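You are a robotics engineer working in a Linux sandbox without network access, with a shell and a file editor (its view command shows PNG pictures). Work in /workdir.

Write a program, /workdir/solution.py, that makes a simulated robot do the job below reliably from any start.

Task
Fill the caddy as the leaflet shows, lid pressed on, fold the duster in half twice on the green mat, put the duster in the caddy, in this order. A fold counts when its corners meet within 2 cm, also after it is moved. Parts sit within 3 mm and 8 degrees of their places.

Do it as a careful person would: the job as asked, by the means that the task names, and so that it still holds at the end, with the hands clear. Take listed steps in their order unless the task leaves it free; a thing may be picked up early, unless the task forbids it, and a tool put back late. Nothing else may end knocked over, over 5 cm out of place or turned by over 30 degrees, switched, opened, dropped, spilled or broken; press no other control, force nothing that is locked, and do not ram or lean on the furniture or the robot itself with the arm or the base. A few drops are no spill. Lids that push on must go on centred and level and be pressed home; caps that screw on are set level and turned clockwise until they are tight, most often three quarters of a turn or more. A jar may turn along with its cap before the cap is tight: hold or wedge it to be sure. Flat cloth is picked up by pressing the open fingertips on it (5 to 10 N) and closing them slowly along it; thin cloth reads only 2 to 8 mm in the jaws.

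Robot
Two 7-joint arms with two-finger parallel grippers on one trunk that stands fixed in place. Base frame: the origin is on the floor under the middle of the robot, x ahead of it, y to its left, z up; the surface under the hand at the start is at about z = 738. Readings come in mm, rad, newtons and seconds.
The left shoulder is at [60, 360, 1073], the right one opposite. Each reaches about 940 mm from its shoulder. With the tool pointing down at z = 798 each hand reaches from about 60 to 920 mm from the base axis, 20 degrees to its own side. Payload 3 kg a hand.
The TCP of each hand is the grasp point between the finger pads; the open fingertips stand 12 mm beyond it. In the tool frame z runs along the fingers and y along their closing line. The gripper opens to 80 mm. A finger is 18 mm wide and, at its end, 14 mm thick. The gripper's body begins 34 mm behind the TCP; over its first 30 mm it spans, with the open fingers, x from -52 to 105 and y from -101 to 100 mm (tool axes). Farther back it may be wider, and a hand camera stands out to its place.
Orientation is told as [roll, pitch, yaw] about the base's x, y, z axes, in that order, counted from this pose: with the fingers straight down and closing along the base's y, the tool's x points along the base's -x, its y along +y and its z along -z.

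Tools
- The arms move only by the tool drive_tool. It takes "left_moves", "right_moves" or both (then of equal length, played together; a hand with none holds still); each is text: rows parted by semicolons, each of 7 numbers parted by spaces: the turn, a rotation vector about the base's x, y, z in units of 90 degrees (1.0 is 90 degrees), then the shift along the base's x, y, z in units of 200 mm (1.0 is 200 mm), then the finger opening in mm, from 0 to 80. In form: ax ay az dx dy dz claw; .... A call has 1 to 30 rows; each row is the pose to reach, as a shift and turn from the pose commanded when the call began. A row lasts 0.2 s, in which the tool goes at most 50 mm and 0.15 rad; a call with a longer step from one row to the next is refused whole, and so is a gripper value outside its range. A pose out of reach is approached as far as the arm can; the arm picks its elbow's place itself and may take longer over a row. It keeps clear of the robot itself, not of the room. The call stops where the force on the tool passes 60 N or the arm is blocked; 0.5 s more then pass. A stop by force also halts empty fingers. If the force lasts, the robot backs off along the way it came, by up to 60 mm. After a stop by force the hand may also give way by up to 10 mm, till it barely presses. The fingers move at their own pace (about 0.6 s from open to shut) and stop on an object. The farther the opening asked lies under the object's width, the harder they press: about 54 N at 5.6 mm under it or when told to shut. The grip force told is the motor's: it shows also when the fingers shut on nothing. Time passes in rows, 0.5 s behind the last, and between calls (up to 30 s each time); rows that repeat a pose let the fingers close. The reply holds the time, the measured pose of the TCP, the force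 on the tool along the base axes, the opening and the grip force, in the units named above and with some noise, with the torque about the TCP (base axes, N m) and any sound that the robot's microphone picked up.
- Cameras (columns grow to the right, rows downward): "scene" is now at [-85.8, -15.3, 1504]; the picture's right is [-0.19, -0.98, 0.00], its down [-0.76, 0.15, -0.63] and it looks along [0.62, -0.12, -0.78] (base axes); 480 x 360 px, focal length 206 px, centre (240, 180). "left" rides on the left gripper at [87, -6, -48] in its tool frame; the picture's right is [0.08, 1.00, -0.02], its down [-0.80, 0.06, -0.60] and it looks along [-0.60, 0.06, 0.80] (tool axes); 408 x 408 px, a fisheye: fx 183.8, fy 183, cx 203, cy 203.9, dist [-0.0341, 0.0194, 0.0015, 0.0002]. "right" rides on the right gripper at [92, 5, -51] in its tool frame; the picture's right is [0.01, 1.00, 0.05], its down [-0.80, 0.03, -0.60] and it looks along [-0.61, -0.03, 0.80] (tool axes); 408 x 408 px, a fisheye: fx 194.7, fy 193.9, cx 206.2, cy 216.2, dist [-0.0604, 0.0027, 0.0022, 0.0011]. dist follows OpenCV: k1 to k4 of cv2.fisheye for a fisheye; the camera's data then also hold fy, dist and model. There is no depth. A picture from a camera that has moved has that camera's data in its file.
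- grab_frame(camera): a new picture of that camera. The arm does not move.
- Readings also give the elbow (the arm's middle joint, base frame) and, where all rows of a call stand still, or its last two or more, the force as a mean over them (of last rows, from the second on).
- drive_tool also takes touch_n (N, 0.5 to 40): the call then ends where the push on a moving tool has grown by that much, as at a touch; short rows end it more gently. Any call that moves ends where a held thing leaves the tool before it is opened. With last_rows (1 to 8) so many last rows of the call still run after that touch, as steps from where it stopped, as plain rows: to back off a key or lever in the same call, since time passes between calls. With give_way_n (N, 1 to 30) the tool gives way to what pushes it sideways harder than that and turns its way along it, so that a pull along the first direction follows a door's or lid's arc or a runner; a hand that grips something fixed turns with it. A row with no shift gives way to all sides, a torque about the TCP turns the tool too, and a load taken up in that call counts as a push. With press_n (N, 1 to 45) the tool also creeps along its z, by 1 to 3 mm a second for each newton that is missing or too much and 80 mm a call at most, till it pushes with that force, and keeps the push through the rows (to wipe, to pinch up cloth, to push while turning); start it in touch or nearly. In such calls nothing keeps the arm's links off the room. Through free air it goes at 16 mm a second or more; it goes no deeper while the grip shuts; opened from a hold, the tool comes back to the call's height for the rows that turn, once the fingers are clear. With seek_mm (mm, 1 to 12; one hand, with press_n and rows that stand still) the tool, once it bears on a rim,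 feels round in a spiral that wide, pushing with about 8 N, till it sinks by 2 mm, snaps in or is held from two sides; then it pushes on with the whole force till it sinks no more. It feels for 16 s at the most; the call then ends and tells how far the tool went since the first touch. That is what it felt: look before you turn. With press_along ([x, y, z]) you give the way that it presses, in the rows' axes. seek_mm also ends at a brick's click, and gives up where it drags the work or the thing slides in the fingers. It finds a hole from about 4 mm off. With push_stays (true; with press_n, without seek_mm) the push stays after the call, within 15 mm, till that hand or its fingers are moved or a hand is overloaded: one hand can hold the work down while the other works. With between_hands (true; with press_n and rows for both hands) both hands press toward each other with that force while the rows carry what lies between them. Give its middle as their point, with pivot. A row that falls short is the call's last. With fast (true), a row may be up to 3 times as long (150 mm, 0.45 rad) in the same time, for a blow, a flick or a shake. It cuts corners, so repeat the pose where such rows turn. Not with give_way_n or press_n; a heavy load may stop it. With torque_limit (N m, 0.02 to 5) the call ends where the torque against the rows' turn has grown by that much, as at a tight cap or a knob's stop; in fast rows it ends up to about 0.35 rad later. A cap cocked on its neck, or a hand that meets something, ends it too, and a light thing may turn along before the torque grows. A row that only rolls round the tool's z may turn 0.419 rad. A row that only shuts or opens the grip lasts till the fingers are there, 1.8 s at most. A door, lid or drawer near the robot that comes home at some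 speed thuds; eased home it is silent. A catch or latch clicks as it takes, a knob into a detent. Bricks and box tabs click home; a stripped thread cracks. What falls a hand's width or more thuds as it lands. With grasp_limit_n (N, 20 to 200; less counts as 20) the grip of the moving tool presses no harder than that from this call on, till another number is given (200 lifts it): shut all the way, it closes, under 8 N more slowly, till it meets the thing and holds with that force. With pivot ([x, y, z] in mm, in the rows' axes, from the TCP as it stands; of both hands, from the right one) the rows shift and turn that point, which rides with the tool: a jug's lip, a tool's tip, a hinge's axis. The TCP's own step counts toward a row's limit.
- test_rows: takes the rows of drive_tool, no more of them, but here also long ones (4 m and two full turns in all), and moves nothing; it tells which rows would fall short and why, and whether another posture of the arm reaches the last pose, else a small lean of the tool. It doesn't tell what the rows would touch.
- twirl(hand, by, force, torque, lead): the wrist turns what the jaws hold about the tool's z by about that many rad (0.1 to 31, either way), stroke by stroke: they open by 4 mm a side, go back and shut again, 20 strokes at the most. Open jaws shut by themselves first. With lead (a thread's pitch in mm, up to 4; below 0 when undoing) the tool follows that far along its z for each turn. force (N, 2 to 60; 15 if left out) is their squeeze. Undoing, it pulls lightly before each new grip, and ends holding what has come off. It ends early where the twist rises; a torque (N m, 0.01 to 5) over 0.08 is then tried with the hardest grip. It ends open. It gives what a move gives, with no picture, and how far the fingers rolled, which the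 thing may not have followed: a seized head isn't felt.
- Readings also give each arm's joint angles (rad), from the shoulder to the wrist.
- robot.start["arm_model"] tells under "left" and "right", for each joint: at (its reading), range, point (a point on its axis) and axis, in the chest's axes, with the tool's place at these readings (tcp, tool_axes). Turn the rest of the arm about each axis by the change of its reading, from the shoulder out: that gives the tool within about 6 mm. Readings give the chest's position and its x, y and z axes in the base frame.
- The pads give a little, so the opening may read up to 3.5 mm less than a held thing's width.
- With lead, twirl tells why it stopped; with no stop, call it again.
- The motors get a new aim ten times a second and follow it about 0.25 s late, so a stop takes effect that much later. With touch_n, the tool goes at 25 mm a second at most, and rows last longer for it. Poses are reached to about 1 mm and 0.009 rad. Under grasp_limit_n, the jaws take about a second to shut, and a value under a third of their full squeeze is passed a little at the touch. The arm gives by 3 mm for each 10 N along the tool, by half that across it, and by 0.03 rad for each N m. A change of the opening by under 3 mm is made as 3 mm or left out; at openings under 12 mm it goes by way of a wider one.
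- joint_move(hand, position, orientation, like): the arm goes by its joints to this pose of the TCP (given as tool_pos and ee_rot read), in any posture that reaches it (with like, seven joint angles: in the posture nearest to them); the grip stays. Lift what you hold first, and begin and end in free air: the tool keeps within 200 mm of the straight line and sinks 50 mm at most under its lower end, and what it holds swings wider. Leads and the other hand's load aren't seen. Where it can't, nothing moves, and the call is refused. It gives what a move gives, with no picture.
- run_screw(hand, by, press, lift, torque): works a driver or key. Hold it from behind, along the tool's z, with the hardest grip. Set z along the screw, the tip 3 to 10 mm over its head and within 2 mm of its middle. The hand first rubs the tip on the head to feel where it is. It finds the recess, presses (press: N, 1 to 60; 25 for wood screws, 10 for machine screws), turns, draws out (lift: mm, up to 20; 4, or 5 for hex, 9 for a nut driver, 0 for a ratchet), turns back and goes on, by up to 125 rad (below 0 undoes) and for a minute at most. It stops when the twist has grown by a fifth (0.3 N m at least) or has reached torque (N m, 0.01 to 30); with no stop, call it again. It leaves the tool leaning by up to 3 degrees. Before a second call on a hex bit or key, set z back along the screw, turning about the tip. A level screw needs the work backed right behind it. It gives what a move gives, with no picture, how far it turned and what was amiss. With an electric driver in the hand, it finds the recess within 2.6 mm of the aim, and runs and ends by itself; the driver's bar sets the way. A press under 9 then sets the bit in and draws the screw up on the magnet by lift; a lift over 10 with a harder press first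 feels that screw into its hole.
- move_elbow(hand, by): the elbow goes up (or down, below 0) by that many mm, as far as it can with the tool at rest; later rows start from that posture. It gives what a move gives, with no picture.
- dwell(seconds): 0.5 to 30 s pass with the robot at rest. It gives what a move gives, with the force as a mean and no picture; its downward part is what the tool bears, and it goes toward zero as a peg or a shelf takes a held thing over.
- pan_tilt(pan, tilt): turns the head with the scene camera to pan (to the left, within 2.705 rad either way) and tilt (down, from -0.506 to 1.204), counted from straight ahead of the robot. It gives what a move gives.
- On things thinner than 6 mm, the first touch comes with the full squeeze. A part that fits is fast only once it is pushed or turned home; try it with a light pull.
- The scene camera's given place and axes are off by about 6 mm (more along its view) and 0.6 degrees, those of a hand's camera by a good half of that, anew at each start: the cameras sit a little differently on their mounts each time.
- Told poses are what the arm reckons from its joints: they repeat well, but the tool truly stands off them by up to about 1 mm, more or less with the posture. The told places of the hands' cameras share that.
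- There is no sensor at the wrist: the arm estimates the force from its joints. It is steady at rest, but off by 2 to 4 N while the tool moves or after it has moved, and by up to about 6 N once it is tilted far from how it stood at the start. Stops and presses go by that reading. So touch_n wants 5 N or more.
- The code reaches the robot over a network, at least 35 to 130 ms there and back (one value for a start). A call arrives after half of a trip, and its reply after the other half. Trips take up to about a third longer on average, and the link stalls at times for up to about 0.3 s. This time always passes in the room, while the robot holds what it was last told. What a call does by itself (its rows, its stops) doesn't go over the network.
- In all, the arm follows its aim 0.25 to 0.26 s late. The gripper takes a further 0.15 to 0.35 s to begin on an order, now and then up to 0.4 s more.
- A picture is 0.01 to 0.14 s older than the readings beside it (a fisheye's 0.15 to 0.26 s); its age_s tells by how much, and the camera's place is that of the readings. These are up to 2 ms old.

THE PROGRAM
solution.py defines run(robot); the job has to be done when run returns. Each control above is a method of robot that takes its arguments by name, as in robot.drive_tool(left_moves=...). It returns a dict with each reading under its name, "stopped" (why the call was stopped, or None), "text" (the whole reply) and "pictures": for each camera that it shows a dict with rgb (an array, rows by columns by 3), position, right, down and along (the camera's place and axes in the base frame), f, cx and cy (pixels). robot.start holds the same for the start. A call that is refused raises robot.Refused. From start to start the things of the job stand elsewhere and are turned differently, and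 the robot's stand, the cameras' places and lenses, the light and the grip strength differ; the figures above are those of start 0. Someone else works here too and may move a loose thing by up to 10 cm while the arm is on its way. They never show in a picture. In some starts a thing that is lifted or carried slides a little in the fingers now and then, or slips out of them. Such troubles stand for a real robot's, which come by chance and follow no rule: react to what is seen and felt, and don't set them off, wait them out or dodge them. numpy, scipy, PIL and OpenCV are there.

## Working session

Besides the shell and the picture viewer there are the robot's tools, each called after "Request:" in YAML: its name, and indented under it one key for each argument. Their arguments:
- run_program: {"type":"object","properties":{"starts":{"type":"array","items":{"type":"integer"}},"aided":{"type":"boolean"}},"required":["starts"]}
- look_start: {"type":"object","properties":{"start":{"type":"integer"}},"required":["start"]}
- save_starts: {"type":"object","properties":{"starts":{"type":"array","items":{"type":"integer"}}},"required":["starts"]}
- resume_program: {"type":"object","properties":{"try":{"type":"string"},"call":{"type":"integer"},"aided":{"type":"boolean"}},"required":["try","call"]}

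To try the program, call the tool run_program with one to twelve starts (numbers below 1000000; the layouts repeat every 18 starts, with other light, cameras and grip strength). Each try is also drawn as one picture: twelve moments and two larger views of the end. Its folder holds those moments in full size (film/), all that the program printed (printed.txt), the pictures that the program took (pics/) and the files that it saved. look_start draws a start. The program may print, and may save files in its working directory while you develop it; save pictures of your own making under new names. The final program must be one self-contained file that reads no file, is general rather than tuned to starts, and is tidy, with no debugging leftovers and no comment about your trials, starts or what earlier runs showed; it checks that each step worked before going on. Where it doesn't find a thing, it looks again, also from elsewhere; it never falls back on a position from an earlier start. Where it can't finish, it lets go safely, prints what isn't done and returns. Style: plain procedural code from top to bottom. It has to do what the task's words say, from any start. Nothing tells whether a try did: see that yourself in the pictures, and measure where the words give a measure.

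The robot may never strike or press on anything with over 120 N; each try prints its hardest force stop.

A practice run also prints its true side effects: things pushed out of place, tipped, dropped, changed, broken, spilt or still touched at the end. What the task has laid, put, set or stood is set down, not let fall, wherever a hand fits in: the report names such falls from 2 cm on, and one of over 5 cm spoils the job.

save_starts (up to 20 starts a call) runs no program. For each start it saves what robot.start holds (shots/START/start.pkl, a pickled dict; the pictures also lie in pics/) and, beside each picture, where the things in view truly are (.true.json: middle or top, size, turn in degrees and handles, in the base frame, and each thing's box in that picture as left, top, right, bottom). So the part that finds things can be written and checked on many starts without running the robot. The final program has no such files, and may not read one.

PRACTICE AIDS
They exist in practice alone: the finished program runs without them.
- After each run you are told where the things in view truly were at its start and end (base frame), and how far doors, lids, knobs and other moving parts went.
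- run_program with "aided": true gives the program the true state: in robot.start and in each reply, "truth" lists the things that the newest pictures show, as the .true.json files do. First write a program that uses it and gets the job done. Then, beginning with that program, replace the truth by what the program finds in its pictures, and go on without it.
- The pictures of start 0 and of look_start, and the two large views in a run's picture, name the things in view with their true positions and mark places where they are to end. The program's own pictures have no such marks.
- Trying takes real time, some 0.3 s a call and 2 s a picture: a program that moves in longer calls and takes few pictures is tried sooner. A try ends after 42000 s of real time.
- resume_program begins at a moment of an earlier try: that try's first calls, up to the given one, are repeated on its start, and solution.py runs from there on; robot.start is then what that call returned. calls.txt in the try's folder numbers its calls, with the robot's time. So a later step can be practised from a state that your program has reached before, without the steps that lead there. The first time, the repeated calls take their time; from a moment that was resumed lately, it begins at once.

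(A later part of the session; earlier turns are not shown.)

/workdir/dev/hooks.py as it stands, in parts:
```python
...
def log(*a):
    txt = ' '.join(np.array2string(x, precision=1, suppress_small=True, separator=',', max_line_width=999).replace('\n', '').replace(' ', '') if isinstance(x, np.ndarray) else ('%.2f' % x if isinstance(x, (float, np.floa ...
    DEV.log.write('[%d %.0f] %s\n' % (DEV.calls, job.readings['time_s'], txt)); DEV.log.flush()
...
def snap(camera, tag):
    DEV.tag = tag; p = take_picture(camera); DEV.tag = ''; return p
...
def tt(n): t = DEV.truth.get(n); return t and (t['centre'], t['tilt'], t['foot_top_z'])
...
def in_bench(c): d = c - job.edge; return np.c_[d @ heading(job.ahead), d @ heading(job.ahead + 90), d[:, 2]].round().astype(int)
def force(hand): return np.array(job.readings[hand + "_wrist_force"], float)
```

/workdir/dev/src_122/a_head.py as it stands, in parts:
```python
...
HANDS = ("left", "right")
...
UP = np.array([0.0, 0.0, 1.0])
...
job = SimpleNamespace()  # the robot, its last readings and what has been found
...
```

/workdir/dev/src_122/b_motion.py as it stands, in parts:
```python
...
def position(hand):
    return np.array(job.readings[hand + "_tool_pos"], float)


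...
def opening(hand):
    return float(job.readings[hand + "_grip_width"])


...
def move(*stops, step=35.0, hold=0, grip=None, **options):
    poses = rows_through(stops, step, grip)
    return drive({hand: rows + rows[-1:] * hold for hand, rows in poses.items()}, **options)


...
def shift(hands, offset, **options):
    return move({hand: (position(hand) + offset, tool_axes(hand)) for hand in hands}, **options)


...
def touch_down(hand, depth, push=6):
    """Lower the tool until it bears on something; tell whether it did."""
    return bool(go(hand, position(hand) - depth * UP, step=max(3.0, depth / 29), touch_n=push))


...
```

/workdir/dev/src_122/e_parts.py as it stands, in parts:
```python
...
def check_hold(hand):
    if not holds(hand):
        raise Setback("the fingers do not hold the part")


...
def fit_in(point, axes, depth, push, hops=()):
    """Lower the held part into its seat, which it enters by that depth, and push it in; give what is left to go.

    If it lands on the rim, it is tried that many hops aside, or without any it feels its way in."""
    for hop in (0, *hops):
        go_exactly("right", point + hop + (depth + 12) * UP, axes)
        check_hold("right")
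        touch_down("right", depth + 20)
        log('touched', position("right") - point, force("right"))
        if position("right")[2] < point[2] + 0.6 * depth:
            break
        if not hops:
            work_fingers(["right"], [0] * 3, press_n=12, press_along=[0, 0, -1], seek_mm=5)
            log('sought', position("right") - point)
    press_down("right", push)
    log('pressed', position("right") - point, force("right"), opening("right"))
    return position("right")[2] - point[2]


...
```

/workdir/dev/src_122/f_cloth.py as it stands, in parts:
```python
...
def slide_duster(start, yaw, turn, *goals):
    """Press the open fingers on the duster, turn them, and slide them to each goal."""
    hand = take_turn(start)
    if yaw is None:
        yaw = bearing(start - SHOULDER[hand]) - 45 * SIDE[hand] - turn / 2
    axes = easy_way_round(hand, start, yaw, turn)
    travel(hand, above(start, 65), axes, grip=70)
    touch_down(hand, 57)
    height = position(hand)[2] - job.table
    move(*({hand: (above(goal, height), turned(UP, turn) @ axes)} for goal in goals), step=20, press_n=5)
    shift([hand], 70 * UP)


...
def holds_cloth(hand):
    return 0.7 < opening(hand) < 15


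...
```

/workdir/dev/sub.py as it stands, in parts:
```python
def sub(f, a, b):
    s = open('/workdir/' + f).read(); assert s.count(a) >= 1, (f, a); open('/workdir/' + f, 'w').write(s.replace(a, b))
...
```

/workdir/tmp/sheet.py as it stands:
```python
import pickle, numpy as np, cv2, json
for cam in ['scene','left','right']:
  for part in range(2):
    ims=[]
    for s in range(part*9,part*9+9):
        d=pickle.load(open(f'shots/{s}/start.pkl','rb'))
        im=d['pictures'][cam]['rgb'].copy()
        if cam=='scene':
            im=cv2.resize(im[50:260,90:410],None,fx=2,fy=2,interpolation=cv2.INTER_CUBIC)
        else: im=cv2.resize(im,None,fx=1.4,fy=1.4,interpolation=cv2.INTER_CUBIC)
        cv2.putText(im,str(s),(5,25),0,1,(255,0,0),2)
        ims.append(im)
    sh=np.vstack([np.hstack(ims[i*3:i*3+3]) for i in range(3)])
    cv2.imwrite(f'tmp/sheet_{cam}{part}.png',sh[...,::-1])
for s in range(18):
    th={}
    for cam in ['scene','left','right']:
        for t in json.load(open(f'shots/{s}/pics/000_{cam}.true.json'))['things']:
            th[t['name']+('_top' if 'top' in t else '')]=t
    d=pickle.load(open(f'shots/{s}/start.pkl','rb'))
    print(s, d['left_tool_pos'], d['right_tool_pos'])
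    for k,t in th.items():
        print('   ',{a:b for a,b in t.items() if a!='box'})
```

```bash
cd /workdir && cat src/f_fold.py src/g_main.py
```

```text
# ---------------------------------------------------------------- folding the duster

def fold_across(duster, grip):
    """Pinch up the duster's middle line, let its halves hang, and pull it back onto the mat doubled."""
    corners = duster.corners * [1, 1, 0]
    along, across = corners[[0, 3]].mean(0) - corners[[1, 2]].mean(0), corners[:2].mean(0) - corners[2:].mean(0)
    line, poses = unit(across + np.cross(UP, along)), {}
    crossing = duster.outline[np.abs((duster.outline - corners.mean(0)) @ np.cross(line, UP)) < 1]
    for hand in HANDS:
        outward = SIDE[hand] * line
        poses[hand] = (crossing[(crossing @ outward).argmax()] - 15 * outward, facing(bearing(-outward), -7))
    hover(poses, 18, grip)
    if not pinch(HANDS, grip):
        let_cloth_go(HANDS, grip)
        return see_duster(bench(MIDDLE))
    log('at', in_bench(np.array([position(h) for h in HANDS])))
    drop, span = np.linalg.norm(along) / 2, apart(position("left"), position("right"))
    lifted = {hand: (above(position(hand), 100), tool_axes(hand)) for hand in HANDS}
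    carry(lifted, hold_across(100, drop + 35, span), step=25, hold=2)
    trace('hang', span, pics=HANDS)
    back = [hold_across(ahead, height, span, lean=16) for ahead, height in ((-10, 25), (20, 20), (drop + 40, 20))]
    carry(hold_across(-70, drop + 35, span), hold_across(-70, 50, span), *back, step=20)
    work_fingers(HANDS, [25, 25])
    shift(HANDS, 70 * UP)
    return see_duster(bench(120), 280)


def fold_over(duster):
    """Take the near end of the doubled duster in both hands, and swing it over onto the far end."""
    far_left, left, right, far_right = measure_corners(duster).corners
    width, length = apart(left, right), apart(far_left + far_right, left + right) / 2
    span, far = max(width - 34, 108), length - OVERHANG
    park("right")
    lookout = above(far_left, 90) - 82 * heading(job.ahead) - width / 2 * heading(job.ahead + 90)
    travel("left", *side_by_side(lookout, job.ahead, span, 10)["left"], hold=1)
    left_camera_error = far_corner("left", above(far_left, 3)) - above(far_left, 3)
    trace('strip', in_bench(duster.corners), pics=[])
    jut_out((left + right) / 2, bearing(far_left + far_right - left - right), OVERHANG)
    if not take_by_faces(HANDS, span, OVERHANG, (35, 33, 29, 24), 2.2):
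        return see_duster(bench(MIDDLE))
    arc = ((35, 70, -20), (far - length / 2, length / 2 - 4, 0), (far - 118, 120, 5), (far - 82, 90, 10))
    carry(*(hold_across(ahead, height, span, lean) for ahead, height, lean in arc), step=15, hold=1)
    far_left, far_right = (far_corner(hand, bench(far, SIDE[hand] * width / 2, 3)) for hand in HANDS)
    far_left -= left_camera_error
    trace('far end', in_bench(np.array([far_left, far_right])), width, far, left_camera_error, pics=[])
    if abs(apart(far_left, far_right) - width) > 25:
        raise Setback("the duster's far end does not lie flat")
    way = unit(np.cross(far_left - far_right, UP))
    middle = far_left + (width / 2 - 3) * unit(far_right - far_left)

    def over_end(ahead, height, lean):
        return side_by_side(above(middle + ahead * way, height), bearing(way), span, lean)

    carry(over_end(-40, 50, 15), over_end(-21, 27, 15), step=10, hold=1)
    trace('laid', pics=HANDS)
    work_fingers(HANDS, [24])
    move(over_end(-6, 30, 8), grip=54, hold=1)
    move(over_end(4, 26, 0), over_end(42, 26, 0), over_end(50, 110, 0), step=12)
    return see_duster(bench(MIDDLE), 280)


def folds_of(duster):
    """How often the duster looks neatly folded in half."""
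    short, long = sorted((duster.depth, duster.width))
    if duster.area < 0.85 * short * long or abs(short - DUSTER / 2 - 10) > 18:
        return 0
    return 2 if long < DUSTER / 2 + 28 else int(abs(long - DUSTER - 10) < 25)


def fold_once():
    """Spread the duster out, fold it in half, and turn it lengthwise; give its shape."""
    survey()
    choose_bench()
    duster = open_out(see_duster(bench(MIDDLE)))
    for grip in (PINCH, 54, 64):
        duster = fold_across(lay_out(duster), grip)
        if duster.area < 0.75 * DUSTER ** 2:
            break
    trace('ONCE', duster.depth, duster.width, duster.area / duster.depth / duster.width, pics=[])
    if folds_of(duster) != 1:
        raise Setback("the first fold went wrong")
    return line_up(duster, job.ahead - 90 - duster.yaw)


def fold_again():
    """Fold the doubled duster in half again, and turn its loose corners to the table's edge."""
    duster = see_duster(bench(MIDDLE))
    if apart(duster.centre, bench(MIDDLE)) > 25:
        duster = line_up(duster, job.ahead - duster.yaw)
    if folds_of(duster) != 1:
        duster = fold_once()
    duster = fold_over(duster)
    trace('TWICE', duster.depth, duster.width, duster.area / duster.depth / duster.width, pics=[])
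    if folds_of(duster) != 2:
        raise Setback("the second fold went wrong")
    line_up(duster, job.ahead + 135 - duster.yaw)


# ---------------------------------------------------------------- putting the duster away

def way_into_tray():
    """Stops that lay the hanging duster down along a diagonal of the tray, and the direction in which they lead."""
    tray, boxes, points = caddy_place("tray", height_of("tray")), hand_boxes(22), obstacles()
    easings = ((0, 0), (12, 0), (-12, 0), (12, 10), (-12, 10), (18, 20), (-18, 20))
    for (askew, rise), turn in product(easings, (135, 45, -135, -45)):
        way = heading(job.caddy.yaw + turn + askew)
        path = ((-105, 265), (-105, 190), (-75, 160), (50 - rise, 28 + rise), (90 - rise, 50 + rise))
        poses = [leaning_out(tray + ahead * way + height * UP, facing(bearing(way) - 90)) for ahead, height in path]
        stops = [{"right": pose} for pose in poses]
        roomy = all(clearance(*pose, boxes, points) > 3 and reach_left("right", *pose) > 5 for pose in poses)
        if roomy and in_reach(*stops):
            log('way', turn, askew, rise, round(np.degrees(np.arccos(min(1, -stops[3]["right"][1][2, 2])))))
            return stops[:-1], way
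    raise Setback("the tray is out of reach")


def lift_by_corners():
    """Slide the folded duster's loose corners over the table's edge, take all four, and lift it by them."""
    for overhang, thickness in ((30, 3.6), (38, 3.6), (45, 0)):
        duster = see_duster(bench(MIDDLE), 280)
        if apart(duster.centre, bench(MIDDLE)) > 40:
            duster = line_up(duster, 0)
        corners = measure_corners(duster).corners
        corners = np.roll(corners, -(corners @ heading(job.ahead)).argmin(), axis=0)
        trace('READY', pics=[])
        jut_out(corners[0], bearing(corners[2] - corners[0]), overhang)
        if take_by_faces(["right"], 0, overhang, (42, 39, 35, 29), thickness):
            way = ((50, 75, -20), (180, 210, 0), (180, 270, 0))
            return carry(*(hold_across(ahead, height, 0, lean, ["right"]) for ahead, height, lean in way), step=15)
    raise Setback("the folded duster was not caught at the table's edge")


def lay_in_tray():
    """Lay the hanging duster down in the tray."""
    trace('lifted', opening("right"))
    stops, way = way_into_tray()
    carry(stops[0], step=20, hold=4)
    carry(*stops[1:], step=12)
    trace('laid')
    lay_flap(["right"], way)


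def cloth_in_tray():
    """The places, 2 mm apart, that the duster covers in and round the tray, told from how the empty tray looked."""
    unwind(1.6)
    travel("right", job.empty_tray["tcp"], job.empty_tray["tool"], hold=1)
    grid = level_grid(caddy_place("tray", height_of("tray") + 10), 170, 2)
    change = sample(take_picture("right"), grid, "tint") - sample(job.empty_tray, grid, "tint")
    change = ndimage.gaussian_filter(change @ [1, -1], 1.5)
    covered = ndimage.binary_opening(change > max(0.08, 0.5 * np.percentile(change[45:-45, 45:-45], 80)), iterations=3)
    log('contrast', np.percentile(change[45:-45, 45:-45], 80), 2 * np.sqrt(covered.sum()))
    return grid[largest_patch(ndimage.binary_closing(covered, iterations=5))]


def see_empty_tray():
    """Put the caddy where the closed tin in it is seen, and give a picture of its tray."""
    expected = caddy_place("recess", height_of("recess") + height_of("closed tin"))
    follow_caddy(expected, find_circle(look_at("right", expected, 190), expected, job.scale * RADIUS["label"], 45))
    return look_at("right", caddy_place("tray", height_of("tray")), 220)


def tray_margin(cloth):
    """How far these places stay inside the tray's outer walls."""
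    return depth_inside(tray_outline(), cloth).min()


def settle_in_tray(cloth):
    """Press on the duster, which covers these places, and slide it square into the middle of the tray."""
    middle, _, yaw = cv2.minAreaRect(cloth[:, :2].astype(np.float32))
    turn, height = turned(UP, wrap(4 * (job.caddy.yaw - yaw)) / 4), height_of("tray") + 20
    choices = [(above(middle, height), facing(yaw, pitch), pitch)
               for yaw, pitch in product(range(0, 360, 10), (0, 12, 22, 30))
               if ranked_poses("right", [(caddy_place("tray", height), turn @ facing(yaw, pitch), 0)], 70)]
    _, axes = travel_to_best("right", ranked_poses("right", choices, 70), back=25, grip=70)
    touch_down("right", 35)
    goal = caddy_place("tray", position("right")[2] - job.table)
    log('settle', goal - position("right"), wrap(4 * (job.caddy.yaw - yaw)) / 4, np.degrees(np.arccos(-axes[2, 2])), goal[2] - job.table)
    go("right", goal, turn @ axes, step=4, press_n=5, press_along=[0, 0, -1])
    shift(["right"], 70 * UP)


def stow_duster():
    """Put the folded duster in the caddy's tray; if it has come undone, fold it anew."""
    lift_hands(150)
    park("left")
    job.empty_tray = job.empty_tray or see_empty_tray()
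    if len(cloth_in_tray()) < 1000:
        if folds_of(see_duster(bench(MIDDLE), 280)) != 2:
            fold_again()
        lift_by_corners()
        lay_in_tray()
    cloth = cloth_in_tray()
    if len(cloth) >= 1000 and tray_margin(cloth) < 12:
        trace('PUT', tray_margin(cloth), pics=[])
        with suppress(Setback):
            settle_in_tray(cloth)
        cloth = cloth_in_tray()
    if len(cloth) < 1000:
        raise Setback("the duster does not lie in the tray")
    sides = cv2.minAreaRect(cloth[:, :2].astype(np.float32))[1]
    trace('STOWED', tray_margin(cloth), np.array(sides), pics=[])
    if tray_margin(cloth) < -10 or np.abs(np.array(sides) - DUSTER / 2).max() > 35:
        choices = [(above(cloth.mean(0), height_of("tray") + 35), facing(yaw), 0) for yaw in range(0, 360, 15)]
        travel_to_best("right", ranked_poses("right", choices, PINCH), grip=PINCH)
        trail("right")
        raise Setback("the duster did not lie folded in the tray")
    park("right")
# ---------------------------------------------------------------- the job

def empty_hands():
    """Put down on the mat whatever is still held, and lift the open hands clear."""
    hanging = [hand for hand in HANDS
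               if hand not in job.load and holds_cloth(hand) and position(hand)[2] > job.table + 18]
    if hanging:
        middle = np.mean([position(hand) for hand in hanging], axis=0)
        height = max(middle[2] - job.table, 160)
        way = (above(middle, height), bench(150, 0, height), bench(0, 0, 25))
        stops = [{hand: (point + position(hand) - middle, tool_axes(hand)) for hand in hanging} for point in way]
        move(*stops, step=20)
    for hand in HANDS:
        if holds(hand):
            try:
                go(hand, above(position(hand), max(position(hand)[2] - job.table + 30, 100)), step=15)
                spot = open_spot(BETWEEN_HANDS, 130)
                choices = [(above(spot, 110), turned(UP, turn) @ job.load[hand].axes, 0) for turn in range(0, 360, 20)]
                travel_to_best(hand, ranked_poses(hand, choices, 80))
                set_down(hand, spot)
            except Setback:
                touch_down(hand, position(hand)[2] - job.table - TIP - 2)
        let_go(hand)
        go(hand, above(position(hand), max(position(hand)[2] - job.table, 200)))


def persist(step, attempts):
    """Try a step until it has worked."""
    for attempt in range(attempts):
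        try:
            return step()
        except (Setback, job.robot.Refused) as setback:
            log('SETBACK', step.__name__, str(setback)[:90])
            print(f"Attempt {attempt + 1} to {step.__name__.replace('_', ' ')} failed: {setback}.")
            empty_hands()
            if attempt == attempts - 1:
                raise


def run(robot):
    vars(job).update(robot=robot, readings=dict(robot.start), grip={hand: 80.0 for hand in HANDS}, load={},
                     camera_error={hand: np.zeros(6) for hand in HANDS}, mat_tint={},
                     table=740.0, scale=1.0, surveys=0, stowed={}, caddy=None, empty_tray=None)
    steps = [(find_caddy, 3, "find the caddy"), (seat_tin, 7, "seat the tin"), (close_tin, 7, "press the lid on"),
             (stand_brush, 7, "stand the brush"), (fold_once, 6, "fold the duster in half"),
             (fold_again, 5, "fold it in half again"), (stow_duster, 4, "put the duster in the caddy")]
    for done, (step, attempts, _) in enumerate(steps):
        try:
            persist(step, attempts)
        except (Setback, robot.Refused) as setback:
            print(f"Stopped: {setback}. Not done: {', '.join(words for _, _, words in steps[done:])}.")
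            return
    print("The caddy is filled and the folded duster lies in it.")
```

View /workdir/runs/122_start2014/film.png

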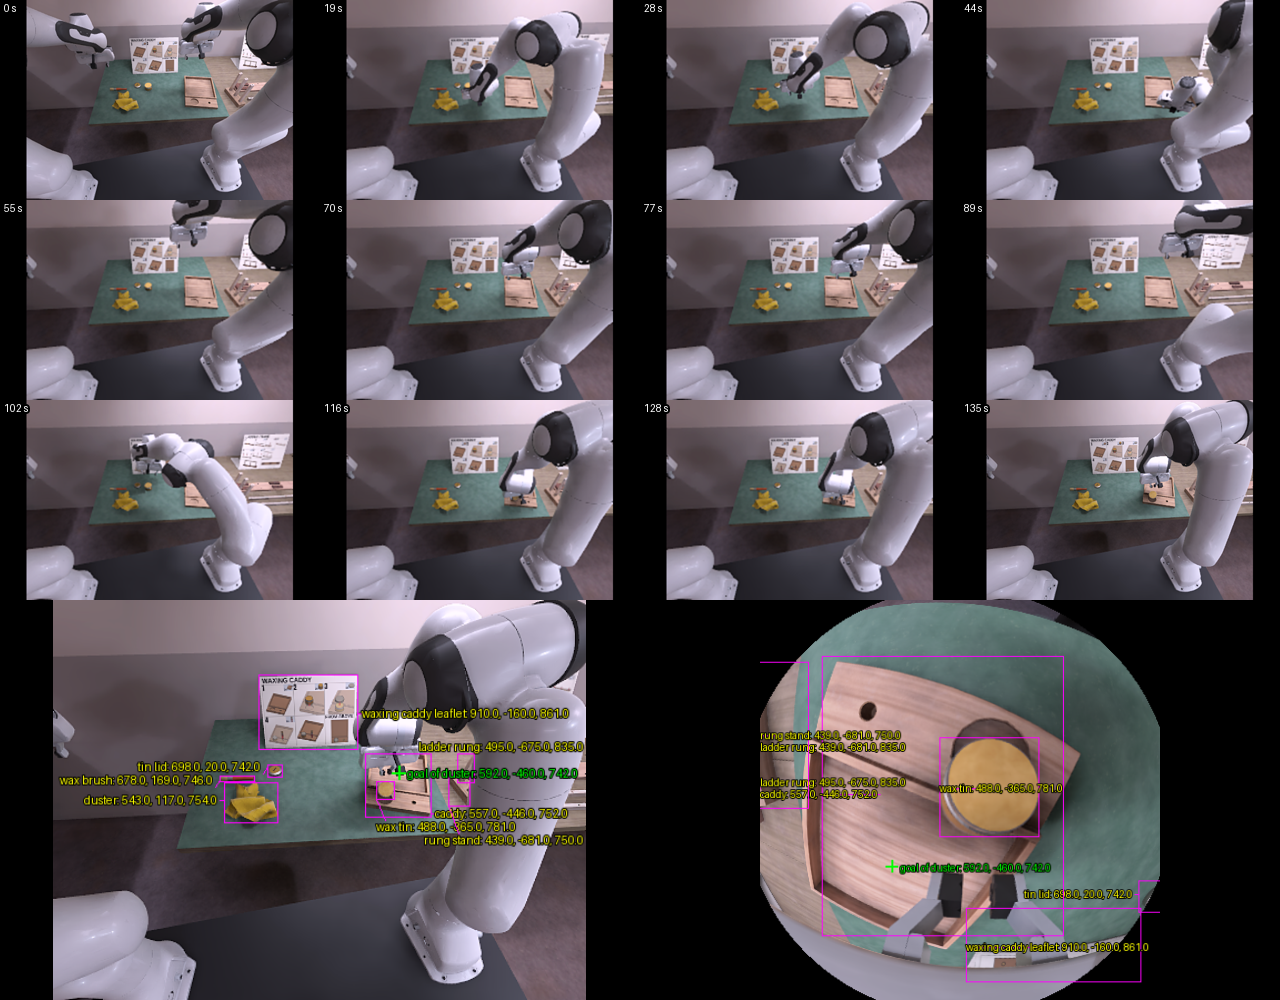

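```bash
cd /workdir && tail -24 runs/122_start2014/calls.txt | cut -c1-260; ls runs/122_start2014/pics | tail -8
```

```text
68 96.0 s grab_frame
69 96.2 s test_rows
70 97.7 s drive_tool
71 97.8 s grab_frame
72 98.8 s drive_tool
73 99.0 s test_rows
74 102.2 s drive_tool
75 102.3 s grab_frame
76 102.6 s test_rows
77 105.0 s drive_tool
78 106.6 s drive_tool
79 108.5 s drive_tool
80 108.7 s test_rows
81 113.1 s drive_tool
82 114.1 s drive_tool
83 115.5 s drive_tool
84 116.7 s drive_tool
85 127.9 s drive_tool
86 130.7 s drive_tool
87 132.2 s drive_tool
88 133.2 s drive_tool
89 133.3 s test_rows
90 135.2 s drive_tool
91 135.3 s grab_frame
081_right.json
081_right.png
084_right.json
084_right.png
089_right.json
089_right.png
109_right.json
109_right.png
```

View /workdir/runs/122_start2011/film.png

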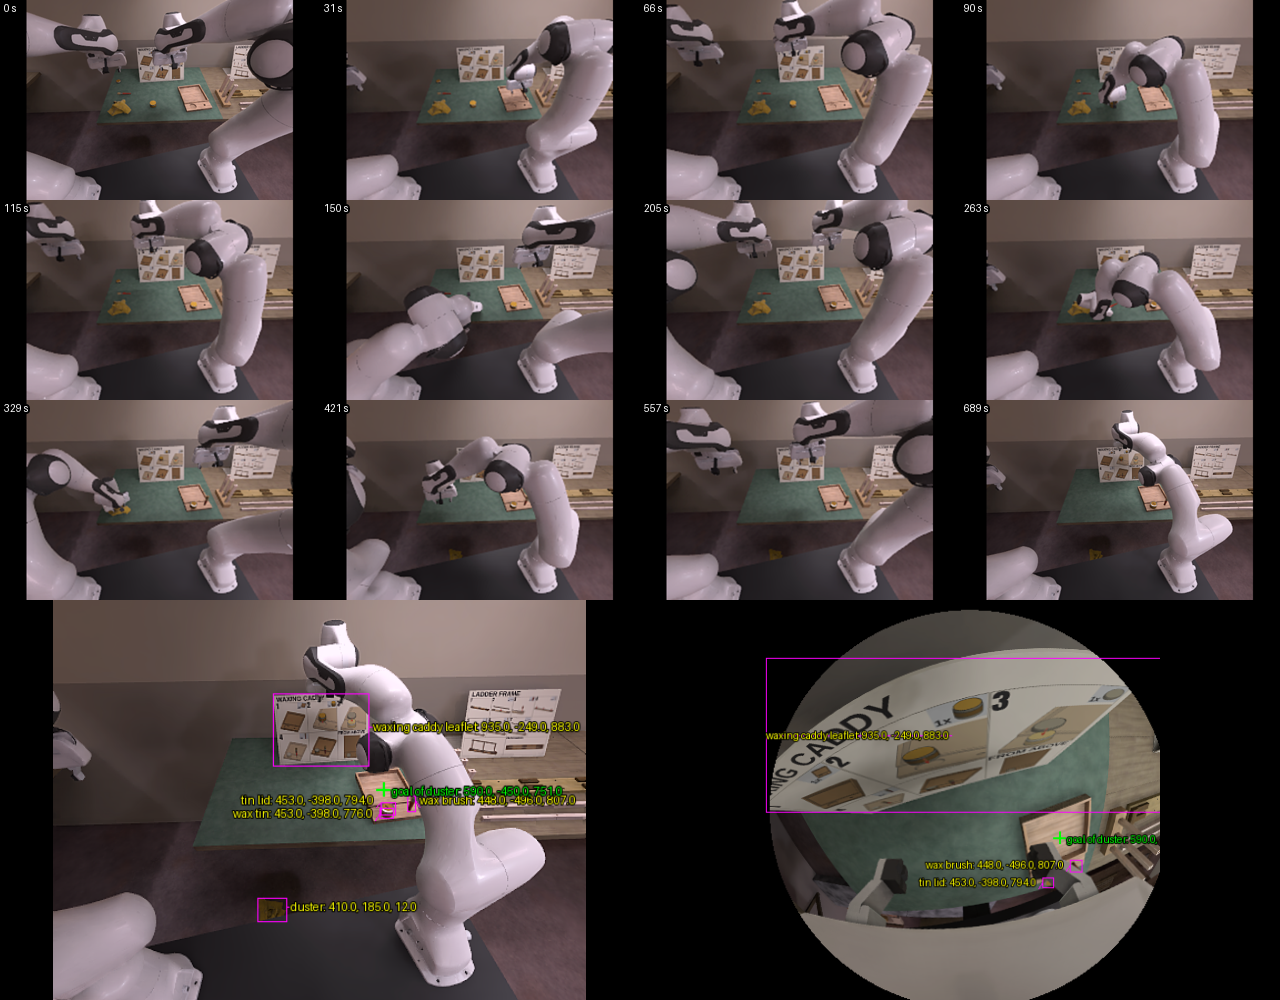

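```bash
cd /workdir && awk '$2>=290 && $2<=400' runs/122_start2011/calls.txt | tr '\n' ';' | sed 's/drive_tool/d/g; s/grab_frame/PIC/g; s/test_rows/t/g; s/ s / /g'; echo; ls runs/122_start2011/pics/*.png | xargs -n1 basename | tr '\n' ' '; cat dev/sheet.py; cat dev/build.sh; cat dev/x_full.py
```

```text
204 291.0 d;205 291.0 PIC;206 291.8 d;207 294.9 d;208 294.9 PIC;209 294.9 PIC;210 297.4 d;211 297.5 PIC;212 297.5 PIC;213 299.2 d;214 299.3 PIC;215 299.3 PIC;216 301.4 d;217 301.5 PIC;218 301.5 PIC;219 303.3 d;220 306.2 t;221 310.5 d;222 310.6 PIC;223 311.4 d;224 311.4 t;225 314.0 d;226 314.0 PIC;227 317.4 d;228 317.4 t;229 320.6 d;230 320.6 PIC;231 321.4 d;232 324.2 d;233 328.5 d;234 334.3 d;235 335.2 d;236 340.2 d;237 340.2 t;238 344.5 d;239 344.5 PIC;240 345.4 d;241 352.1 d;242 356.3 d;243 362.7 d;244 363.7 d;245 364.5 d;246 364.5 t;247 367.3 d;248 367.3 PIC;249 373.3 d;250 373.3 PIC;251 373.4 PIC;252 375.9 d;253 375.9 PIC;254 376.0 PIC;255 377.7 d;256 377.7 PIC;257 377.8 PIC;258 379.9 d;259 379.9 PIC;260 380.0 PIC;261 381.7 d;262 385.6 d;263 385.6 t;264 392.0 d;265 392.0 PIC;266 392.9 d;267 395.9 d;268 396.6 d;269 397.6 d;270 398.3 d;271 399.6 d;
000_left.png 000_right.png 000_scene.png 002_left.png 003_right.png 005_left.png 006_right.png 009_left.png 010_right.png 012_left.png 013_right.png 022_right.png 026_right.png 029_right.png 032_right.png 036_right.png 039_right.png 043_right.png 047_right.png 050_right.png 053_right.png 057_left.png 058_right.png 061_left.png 062_right.png 064_left.png 065_right.png 067_left.png 068_right.png 074_right.png 077_right.png 082_right.png 099_right.png 102_right.png 106_right.png 109_left.png 110_right.png 113_left.png 114_right.png 116_left.png 117_right.png 119_left.png 120_right.png 125_right.png 131_left.png 150_right.png 165_right.png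 175_right.png 179_left.png 180_right.png 182_left.png 183_right.png 185_left.png 186_right.png 188_left.png 189_right.png 194_right.png 198_left.png 213_right.png 222_right.png 236_right.png 240_left.png 241_right.png 243_left.png 244_right.png 246_left.png 247_right.png 249_left.png 250_right.png 255_right.png 259_right.png 263_left.png 273_right.png 283_right.png 286_left.png 287_right.png 289_left.png 290_right.png 292_left.png 293_right.png 295_left.png 296_right.png 301_right.png 311_left.png 312_right.png 314_left.png 315_right.png 317_left.png 318_right.png 320_left.png 321_right.png 326_right.png 330_right.png 332_left.png 333_right.png 335_left.png 336_right.png 338_left.png 339_right.png 341_left.png 342_right.png 350_right.png 359_left.png 360_right.png 362_left.png 363_right.png 366_left.png 367_right.png 369_left.png 370_right.png 374_right.png 378_right.png 380_left.png 382_right.png 384_left.png 385_right.png 387_left.png 388_right.png 390_left.png 391_right.png 396_right.png 406_left.png 407_right.png 409_left.png 410_right.png 412_left.png 413_right.png 415_left.png 416_right.png 420_right.png 424_right.png 426_left.png 427_right.png 429_left.png 430_right.png 433_left.png 434_right.png 436_left.png 437_right.png 442_right.png 451_left.png 452_right.png 454_left.png 455_right.png 458_left.png 459_right.png 461_left.png 462_right.png 468_right.png 472_right.png 474_left.png 475_right.png 477_left.png 478_right.png 480_left.png 481_right.png 483_left.png 484_right.png 490_right.png 499_left.png 500_right.png 502_left.png 503_right.png 505_left.png 506_right.png 508_left.png 509_right.png 514_right.png 518_right.png 520_left.png 521_right.png 523_left.png 524_right.png 526_left.png 527_right.png 529_left.png 530_right.png 535_right.png import sys
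exec(open('/workdir/dev/lib.py').read())
run=sys.argv[1]; a=int(sys.argv[2]); b=int(sys.argv[3]); pat=sys.argv[4] if len(sys.argv)>4 else 'see_duster'
tiles=[]
for f in sorted(glob.glob(f'/workdir/runs/{run}/snap*{pat}.pkl'))[a:b]:
    raw=pickle.load(open(f,'rb')); p=retake(f)
    A=np.arange(420,-100,-2.2); L=np.arange(260,-260,-2.2)
    g=job.edge+A[:,None,None]*heading(job.ahead)+L[None,:,None]*heading(job.ahead+90)+3*UP
    im=sample(p,g)[...,::-1].clip(0,255).astype(np.uint8).copy()
    px=lambda q:(int((260-(q-job.edge)@heading(job.ahead+90))/2.2),int((420-(q-job.edge)@heading(job.ahead))/2.2))
    d=trace_duster(p,above(bench(MIDDLE),3))
    if d:
        cv2.polylines(im,[np.array([px(q) for q in d.outline])],True,(255,255,255))
        cv2.polylines(im,[np.array([px(q) for q in rectangle(d.centre,d.yaw,d.depth,d.width)])],True,(255,0,255))
        cv2.putText(im,'%d a%.2f y%d'%(raw['call'],d.area/DUSTER**2,d.yaw-job.ahead),(2,12),0,0.45,(255,255,255))
    tiles.append(im)
while len(tiles)%6: tiles.append(np.zeros_like(tiles[0]))
cv2.imwrite('/workdir/tmp/sheet.png',np.vstack([np.hstack(tiles[i:i+6]) for i in range(0,len(tiles),6)]))
#!/bin/bash
# build.sh [experiment]  : dev build with hooks; no argument: final build
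cd /workdir
if [ -z "$1" ]; then cat src/*.py > solution.py; else cat src/*.py dev/hooks.py "$@" > solution.py; fi
python -m py_compile solution.py && python -m pyflakes solution.py 2>/dev/null | head
def run(robot):
    try:
        dev_begin(robot); DEV.keep = False; DEV.limit = 800
        persist(find_caddy, 3)
        for step in (seat_tin, close_tin, stand_brush): persist(step, 7)
        DEV.keep = True; snap('right', 'filled'); log('FILLED', job.scale); DEV.short = 1
        DEV.limit = job.readings['time_s'] + 1000
        persist(fold_once, 3); persist(fold_again, 2); persist(stow_duster, 2); log('DONE')
    except Exception as e:
        log('CRASH', traceback.format_exc()[-600:])
    DEV.keep = True; snap('right', 'end')
```

```bash
cd /workdir && python - <<'E'
import cv2, numpy as np
r='runs/122_start2011/'
fs=['pics/255_right.png','pics/259_right.png','pics/263_left.png','pics/273_right.png','pics/283_right.png']
ims=[cv2.resize(cv2.imread(r+f),(480,480)) for f in fs]
import glob
print(sorted(glob.glob(r+'film/*')))
f=[g for g in sorted(glob.glob(r+'film/*'))][8]
ims.append(cv2.resize(cv2.imread(f),(480,480)))
cv2.imwrite('tmp/v.png',np.vstack([np.hstack(ims[:3]),np.hstack(ims[3:])]))
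E
```

```text
['runs/122_start2011/film/00_0s.png', 'runs/122_start2011/film/01_31s.png', 'runs/122_start2011/film/02_66s.png', 'runs/122_start2011/film/03_90s.png', 'runs/122_start2011/film/04_115s.png', 'runs/122_start2011/film/05_150s.png', 'runs/122_start2011/film/06_205s.png', 'runs/122_start2011/film/07_263s.png', 'runs/122_start2011/film/08_329s.png', 'runs/122_start2011/film/09_421s.png', 'runs/122_start2011/film/10_557s.png', 'runs/122_start2011/film/11_689s.png']
```

View /workdir/tmp/v.png

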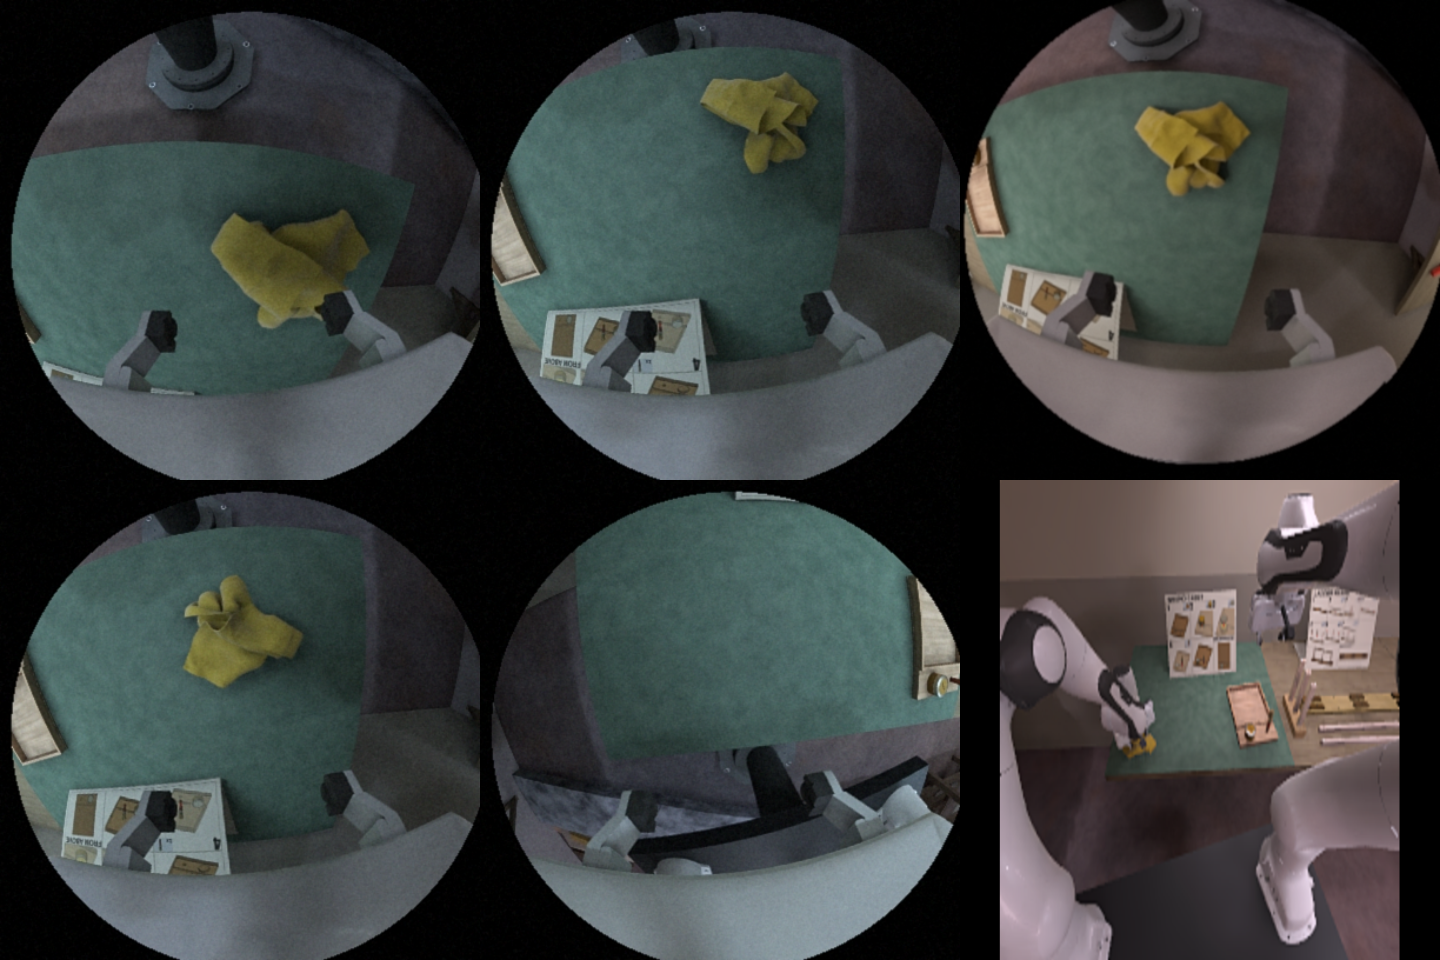

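```bash
cd /workdir && cat dev/sub.py dev/hooks.py dev/lib.py dev/x_cloth.py dev/x_parts.py; cat dev/summ.py
```

```text
def sub(f, a, b):
    s = open('/workdir/' + f).read(); assert s.count(a) >= 1, (f, a); open('/workdir/' + f, 'w').write(s.replace(a, b))
def cut(f, a, b, new=''):
    s = open('/workdir/' + f).read(); i = s.index(a); j = s.index(b, i) if b else len(s); open('/workdir/' + f, 'w').write(s[:i] + new + s[j:])


# ---- development hooks
import pickle, time, sys, copy, traceback
DEV = SimpleNamespace(n=0, truth={}, tag='', t0=time.time(), log=open('log.txt', 'w'), keep=True, calls=0, last={}, limit=1e9)
def log(*a):
    txt = ' '.join(np.array2string(x, precision=1, suppress_small=True, separator=',', max_line_width=999).replace('\n', '').replace(' ', '') if isinstance(x, np.ndarray) else ('%.2f' % x if isinstance(x, (float, np.floating)) else str(x)) for x in a)
    DEV.log.write('[%d %.0f] %s\n' % (DEV.calls, job.readings['time_s'], txt)); DEV.log.flush()
def note_truth(r):
    tr = r.get('truth') or []
    if isinstance(tr, dict): tr = tr['things']
    for t in tr: DEV.truth[t['name'] + ('_top' if 'top' in t else '')] = t
def where(): return '<'.join([f.name for f in traceback.extract_stack()[::-1] if f.filename == traceback.extract_stack()[-1].filename and f.name not in ('where', 'call', 'drive', 'move', 'go', 'run', 'take_picture', 'snap')][:3])
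class Spy:
    def __init__(s, robot):
        s.r = robot; s.start = robot.start; s.Refused = robot.Refused; note_truth(robot.start); DEV.calls = 0
    def __getattr__(s, name):
        def call(**k):
            if job.readings['time_s'] > DEV.limit: DEV.limit = 1e9; raise TimeoutError('time cap')
            r = getattr(s.r, name)(**k); DEV.calls += 1; note_truth(r); DEV.last = r
            if r.get('stopped') and 'as much as was asked' not in r['stopped']: log('STOP', where(), r['stopped'][:110])
            if name == 'drive_tool' and 'short' in r['text'] and getattr(DEV, 'short', 0): log('FELL', where(), *[np.array(r[h + '_joint angles']) for h in HANDS], r['text'][max(r['text'].index('short') - 60, 0):][:170].replace('\n', ' '))
            if name == 'test_rows' and 'short' in r['text'] and getattr(DEV, 'short', 0): log('SHORT', where(), r['text'][:150])
            ex = {k: v for k, v in r.items() if 'sound' in k or 'heard' in k or 'microphone' in k}
            if ex: log('SOUND', where(), ex)
            return r
        return call
_take_picture = take_picture
def take_picture(camera):
    p = _take_picture(camera); DEV.n += 1
    if DEV.keep and 'survey' not in where():
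        d = {k: v for k, v in p.items() if k != 'tint'}; d['truth'] = DEV.last.get('truth'); d['table'] = getattr(job, 'table', None); d['tools'] = {h: (position(h), tool_axes(h), opening(h)) for h in HANDS}
        d['state'] = {k: v for k, v in job.__dict__.items() if k not in ('robot', 'readings', 'grid')}; d['call'] = DEV.calls
        pickle.dump(d, open('snap_%03d_%s_%s.pkl' % (DEV.n, camera, DEV.tag or where().replace('look_at<', '').split('<')[0]), 'wb'))
    return p
def snap(camera, tag):
    DEV.tag = tag; p = take_picture(camera); DEV.tag = ''; return p
def true(name, key='centre'): return np.array(DEV.truth[name][key], float)
def dev_begin(robot):
    job.robot = Spy(robot); job.readings = dict(robot.start)
    if 'left_tool_pos' not in job.readings: job.readings.update(robot.dwell(seconds=0.5))
    job.grip = {h: min(opening(h), 80) if job.readings[h + '_gripper_force'] < 5 else 0 for h in HANDS}
    job.camera_error = {h: np.zeros(6) for h in HANDS}; job.mat_tint = {}; job.table = 740.; job.caddy = None; job.scale = 1.0; job.surveys = 0; job.load = {}; job.stowed = {}; job.empty_tray = None
def dev_resume(robot, f):
    dev_begin(robot); st = pickle.load(open('/workdir/runs/' + f, 'rb'))['state']; st.pop('grip'); job.__dict__.update(st)
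    if isinstance(job.stowed, list): job.stowed = {'recess': (28, 49), 'hole': (14, 2 + job.scale * BRUSH_LENGTH)}
def tt(n): t = DEV.truth.get(n); return t and (t['centre'], t['tilt'], t['foot_top_z'])
import os
def variant():
    q = open('/workdir/dev/queue.txt').read().split('\n')
    n = max(int(d[:3]) for d in os.listdir('/workdir/runs') if d[:3].isdigit())
    try: n = int(os.path.basename(os.getcwd())[:3])
    except Exception: pass
    return q[1 + n - int(q[0])].split()
def corners(): return true('duster', 'own_corners') - job.table * UP
def gaps():
    c = corners(); return np.array([np.linalg.norm(c[i] - c[j]) for i, j in ((0, 1), (2, 3), (1, 2), (3, 0), (0, 2), (1, 3))]).round().astype(int)
def trace(tag, *a, pics=['right']):
    for h in pics: snap(h, tag)
    if 'duster' not in DEV.truth: return log(tag, *a)
    c = corners(); d = c - job.edge * [1, 1, 0]; b = np.c_[d @ heading(job.ahead), d @ heading(job.ahead + 90), c[:, 2]].round().astype(int)
    log(tag, *a, '|', b, DEV.truth['duster']['lies_open'], gaps())
def in_bench(c): d = c - job.edge; return np.c_[d @ heading(job.ahead), d @ heading(job.ahead + 90), d[:, 2]].round().astype(int)
def force(hand): return np.array(job.readings[hand + "_wrist_force"], float)
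import sys, glob, pickle, json, os
sys.path.insert(0, '/workdir/dev')
import vis
for f in sorted(glob.glob('/workdir/src/*.py')): exec(compile(open(f).read(), f, 'exec'))
np.set_printoptions(precision=2, suppress=True, linewidth=200)
def fix(p):
    p.setdefault('place', np.array(p['position'], float)); p.setdefault('axes', np.array([p['right'], p['down'], p['along']], float)); return p
def load(f): return fix(pickle.load(open(f, 'rb')))
def alltruth(pics):
    T = {}
    for p in pics: T.update(vis.things(p))
    return T
class FakeRobot:
    def grab_frame(s, camera): return {'pictures': {camera: s.p}}
def retake(f):
    p = pickle.load(open(f, 'rb')); h = 'left' if '_left_' in f else 'right'
    job.robot = FakeRobot(); job.robot.p = p; job.readings = {}
    for k, (pos, ax, op) in p['tools'].items():
        job.readings.update({k + '_tool_pos': pos, k + '_ee_rot': Rotation.from_matrix(ax @ TOOL_DOWN.T).as_euler('xyz'), k + '_grip_width': op})
    if 'state' in p: job.__dict__.update(p['state'])
    return take_picture(h)
def reset():
    job.__dict__.clear(); job.camera_error = {h: np.zeros(6) for h in HANDS}; job.mat_tint = {}; job.table = 738.; job.caddy = None; job.scale = 1.0
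def draw_map(pics, f=0.75):
    g = job.grid; im = np.zeros(g.shape); n = np.zeros(g.shape[:2])
    for p in pics: v = in_view(p, g); im += sample(p, g) * v[..., None]; n += v
    im = (im / np.maximum(n, 1)[..., None])[..., ::-1].astype(np.uint8).copy()
    px = lambda q: (int((q[1] - g[0, 0, 1]) / CELL), int((q[0] - g[0, 0, 0]) / CELL))
    im[job.free ^ ndimage.binary_erosion(job.free)] = (0, 255, 0)
    for k, c in (('others', (255, 0, 0)), ('parts', (255, 255, 255)), ('duster', (0, 0, 0))):
        for q in job.things.get(k, []): im[px(q)[::-1]] = c
    for o in (job.mat, caddy_outline()): cv2.polylines(im, [np.array([px(q) for q in o])], True, (255, 0, 255))
    for k, c in (('tin', (0, 255, 255)), ('lid', (255, 255, 0)), ('brush', (0, 0, 255))): cv2.circle(im, px(job.guesses[k][0]), 14, c, 1)
    return im[::-1, ::-1][50:-70].copy()
def from_png(run, n):
    f = glob.glob(f'/workdir/runs/{run}/pics/{n:03d}_*.png')[0]; h = 'left' if 'left' in f else 'right'
    p = json.load(open(f[:-3] + 'json')); p['rgb'] = cv2.imread(f)[..., ::-1].copy()
    for g in sorted(glob.glob(f'/workdir/runs/{run}/snap*.pkl'))[:1]: job.__dict__.update(pickle.load(open(g, 'rb'))['state'])
    ax = np.array([p['right'], p['down'], p['along']]).T @ np.array([[0, 1, 0], [-0.8, 0, -0.6], [-0.6, 0, 0.8]])
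    job.robot = FakeRobot(); job.robot.p = p
    job.readings = {h + '_tool_pos': np.array(p['position']) - ax @ CAMERA, h + '_ee_rot': Rotation.from_matrix(ax @ TOOL_DOWN.T).as_euler('xyz')}
    return take_picture(h)
def at_call(run, call):
    calls = [int(l.split()[0]) for l in open(f'/workdir/runs/{run}/calls.txt') if 'grab_frame' in l]
    ns = sorted(int(os.path.basename(f).split('_')[0]) for f in glob.glob(f'/workdir/runs/{run}/pics/*.png'))
    ns = [n for n in ns if n]; return dict(zip(calls[::-1], ns[::-1]))[max(c for c in calls if c <= call)]
def begin(run, table=738.):
    reset(); job.table = table; job.stowed = {}
    for n in sorted(int(os.path.basename(f).split('_')[0]) for f in glob.glob(f'/workdir/runs/{run}/pics/*.png') if not os.path.basename(f).startswith('000'))[:2]: from_png(run, n)
import glob
def run(robot):
    s = os.getcwd().split('start')[-1]
    try:
        dev_resume(robot, sorted(glob.glob(f'/workdir/runs/*_start{s}/snap*filled.pkl'))[-1][14:]); DEV.limit = job.readings['time_s'] + 800
        persist(fold_once, 2); persist(fold_again, 1); persist(stow_duster, 1)
    except Exception as e:
        log('CRASH', traceback.format_exc()[-400:])
    snap('right', 'end')
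import glob
def run(robot):
    s = os.getcwd().split('start')[-1]
    try:
        dev_resume(robot, sorted(glob.glob(f'/workdir/runs/*_start{s}/snap*end.pkl'))[-1][14:]); DEV.limit = job.readings['time_s'] + 300; DEV.short = 1
        persist(seat_tin, 2)
    except Exception as e:
        log('CRASH', traceback.format_exc()[-600:])
    snap('right', 'end')
import sys,glob,re
for d in sorted(glob.glob(f'/workdir/runs/{sys.argv[1]}_start*'), key=lambda d:int(d.split('start')[1])):
    out=[]
    for l in open(d+'/log.txt'):
        m=re.match(r'\[(\d+) (\d+)\] (\S+) ?(.*)',l)
        if not m: continue
        c,t,k,r=m.groups(); g=re.findall(r'\[([-\d,]+)\]$',r); g=sorted(map(int,g[0].split(','))) if g else None
        if k=='draped': out.append(r.split()[-2][1:] if '|' in r else r.split()[0])
        elif k=='measured': out.append('sk%s(%s)'%(r.split()[1], g and g[5]-g[4]))
        elif k=='ONCE': out.append(f'ONCE@{c}:{g and g[:2]}')
        elif k=='turned': out.append('t')
        elif k in('TWICE','STOWED','PUT','READY','stroked'):
            import numpy as np
            C=g and np.array(eval(r.split('| ')[1].split()[0])); h=g and round(np.linalg.norm(C[:,None,:2]-C[:,:2],axis=2).max())
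            out.append(f'{k}@{c}:{g and g[-1]}/{h}' if k!='stroked' else f's{g and g[-1]}/{h}')
        elif k=='scooped': out.append('sc('+r.split('[')[0].replace('0 ',' ').strip()+f')={g and (g[:2] if g[-1]>100 else g[-1])}')
        elif k=='contrast' and float(r.split()[0])>0.05 and 'c' not in [o[0] for o in out]: out.append('c'+r.split()[0])
        elif k=='strip': out.append(f'strip{g and g[:2]}')
        elif k in('FELL','SHORT'): out.append(k)
        elif k=='FILLED': out.append(f'FILLED@{c}/{t}s')
        elif k in('SETBACK','STOP'): out.append(f'<{k}@{c} {r[:60]}>')
        elif k in('pinched','stack','lifted'): out.append(k[0]+'('+r.split('|')[0].replace('pinched ','').replace('.00','').replace('0 ',' ').strip()+')')
        elif k in('CADDY','way'): out.append(k if k!='way' else 'way'+r.replace(' ',','))
        elif k in('CRASH','drawn','DONE','curled'): out.append(k)
    print(d.split('start')[1]+':',' '.join(out).replace(', ',','))
```

```bash
cd /workdir && python - <<'E'
exec(open('dev/sub.py').read())
sub('src/g_main.py','''    hanging = [hand for hand in HANDS
               if hand not in job.load and holds_cloth(hand) and position(hand)[2] > job.table + 18]
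    if hanging:
''','''    hanging = [hand for hand in HANDS
               if hand not in job.load and holds_cloth(hand) and position(hand)[2] > job.table + 18]
    if hanging and job.edge is not None:
''')
sub('src/g_main.py','caddy=None, empty_tray=None)','caddy=None, edge=None, empty_tray=None)')
sub('src/f_cloth.py','    return 0.7 < opening(hand) < 15','    return job.grip[hand] == 0 and 0.7 < opening(hand) < 15')
sub('dev/hooks.py','job.empty_tray = None','job.empty_tray = None; job.edge = None')
sub('src/e_parts.py','''        check_hold("right")
        touch_down("right", depth + 20)
''','''        check_hold("right")
        log('over', point, snap('right', 'over') and tt('wax tin'), opening('right'))
        touch_down("right", depth + 20)
''')
sub('src/f_cloth.py','''    height = position(hand)[2] - job.table
    move(''','''    height = position(hand)[2] - job.table
    log('slide', hand, in_bench(np.array([position(hand)])), force(hand))
    move(''')
sub('src/f_cloth.py','''step=20, press_n=5)
    shift([hand], 70 * UP)''','''step=20, press_n=5)
    log('slid', hand, in_bench(np.array([position(hand)])), force(hand))
    shift([hand], 70 * UP)''')
E
grep -n "holds_cloth" src/*.py; dev/build.sh dev/x_full.py
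```

```text
src/f_cloth.py:158:def holds_cloth(hand):
src/f_cloth.py:165:    if not all(holds_cloth(hand) for hand in stops[0]):
src/f_cloth.py:183:    return all(holds_cloth(hand) for hand in hands)
src/f_cloth.py:234:    if all(holds_cloth(hand) and opening(hand) > thickness for hand in hands):
src/g_main.py:6:               if hand not in job.load and holds_cloth(hand) and position(hand)[2] > job.table + 18]
```

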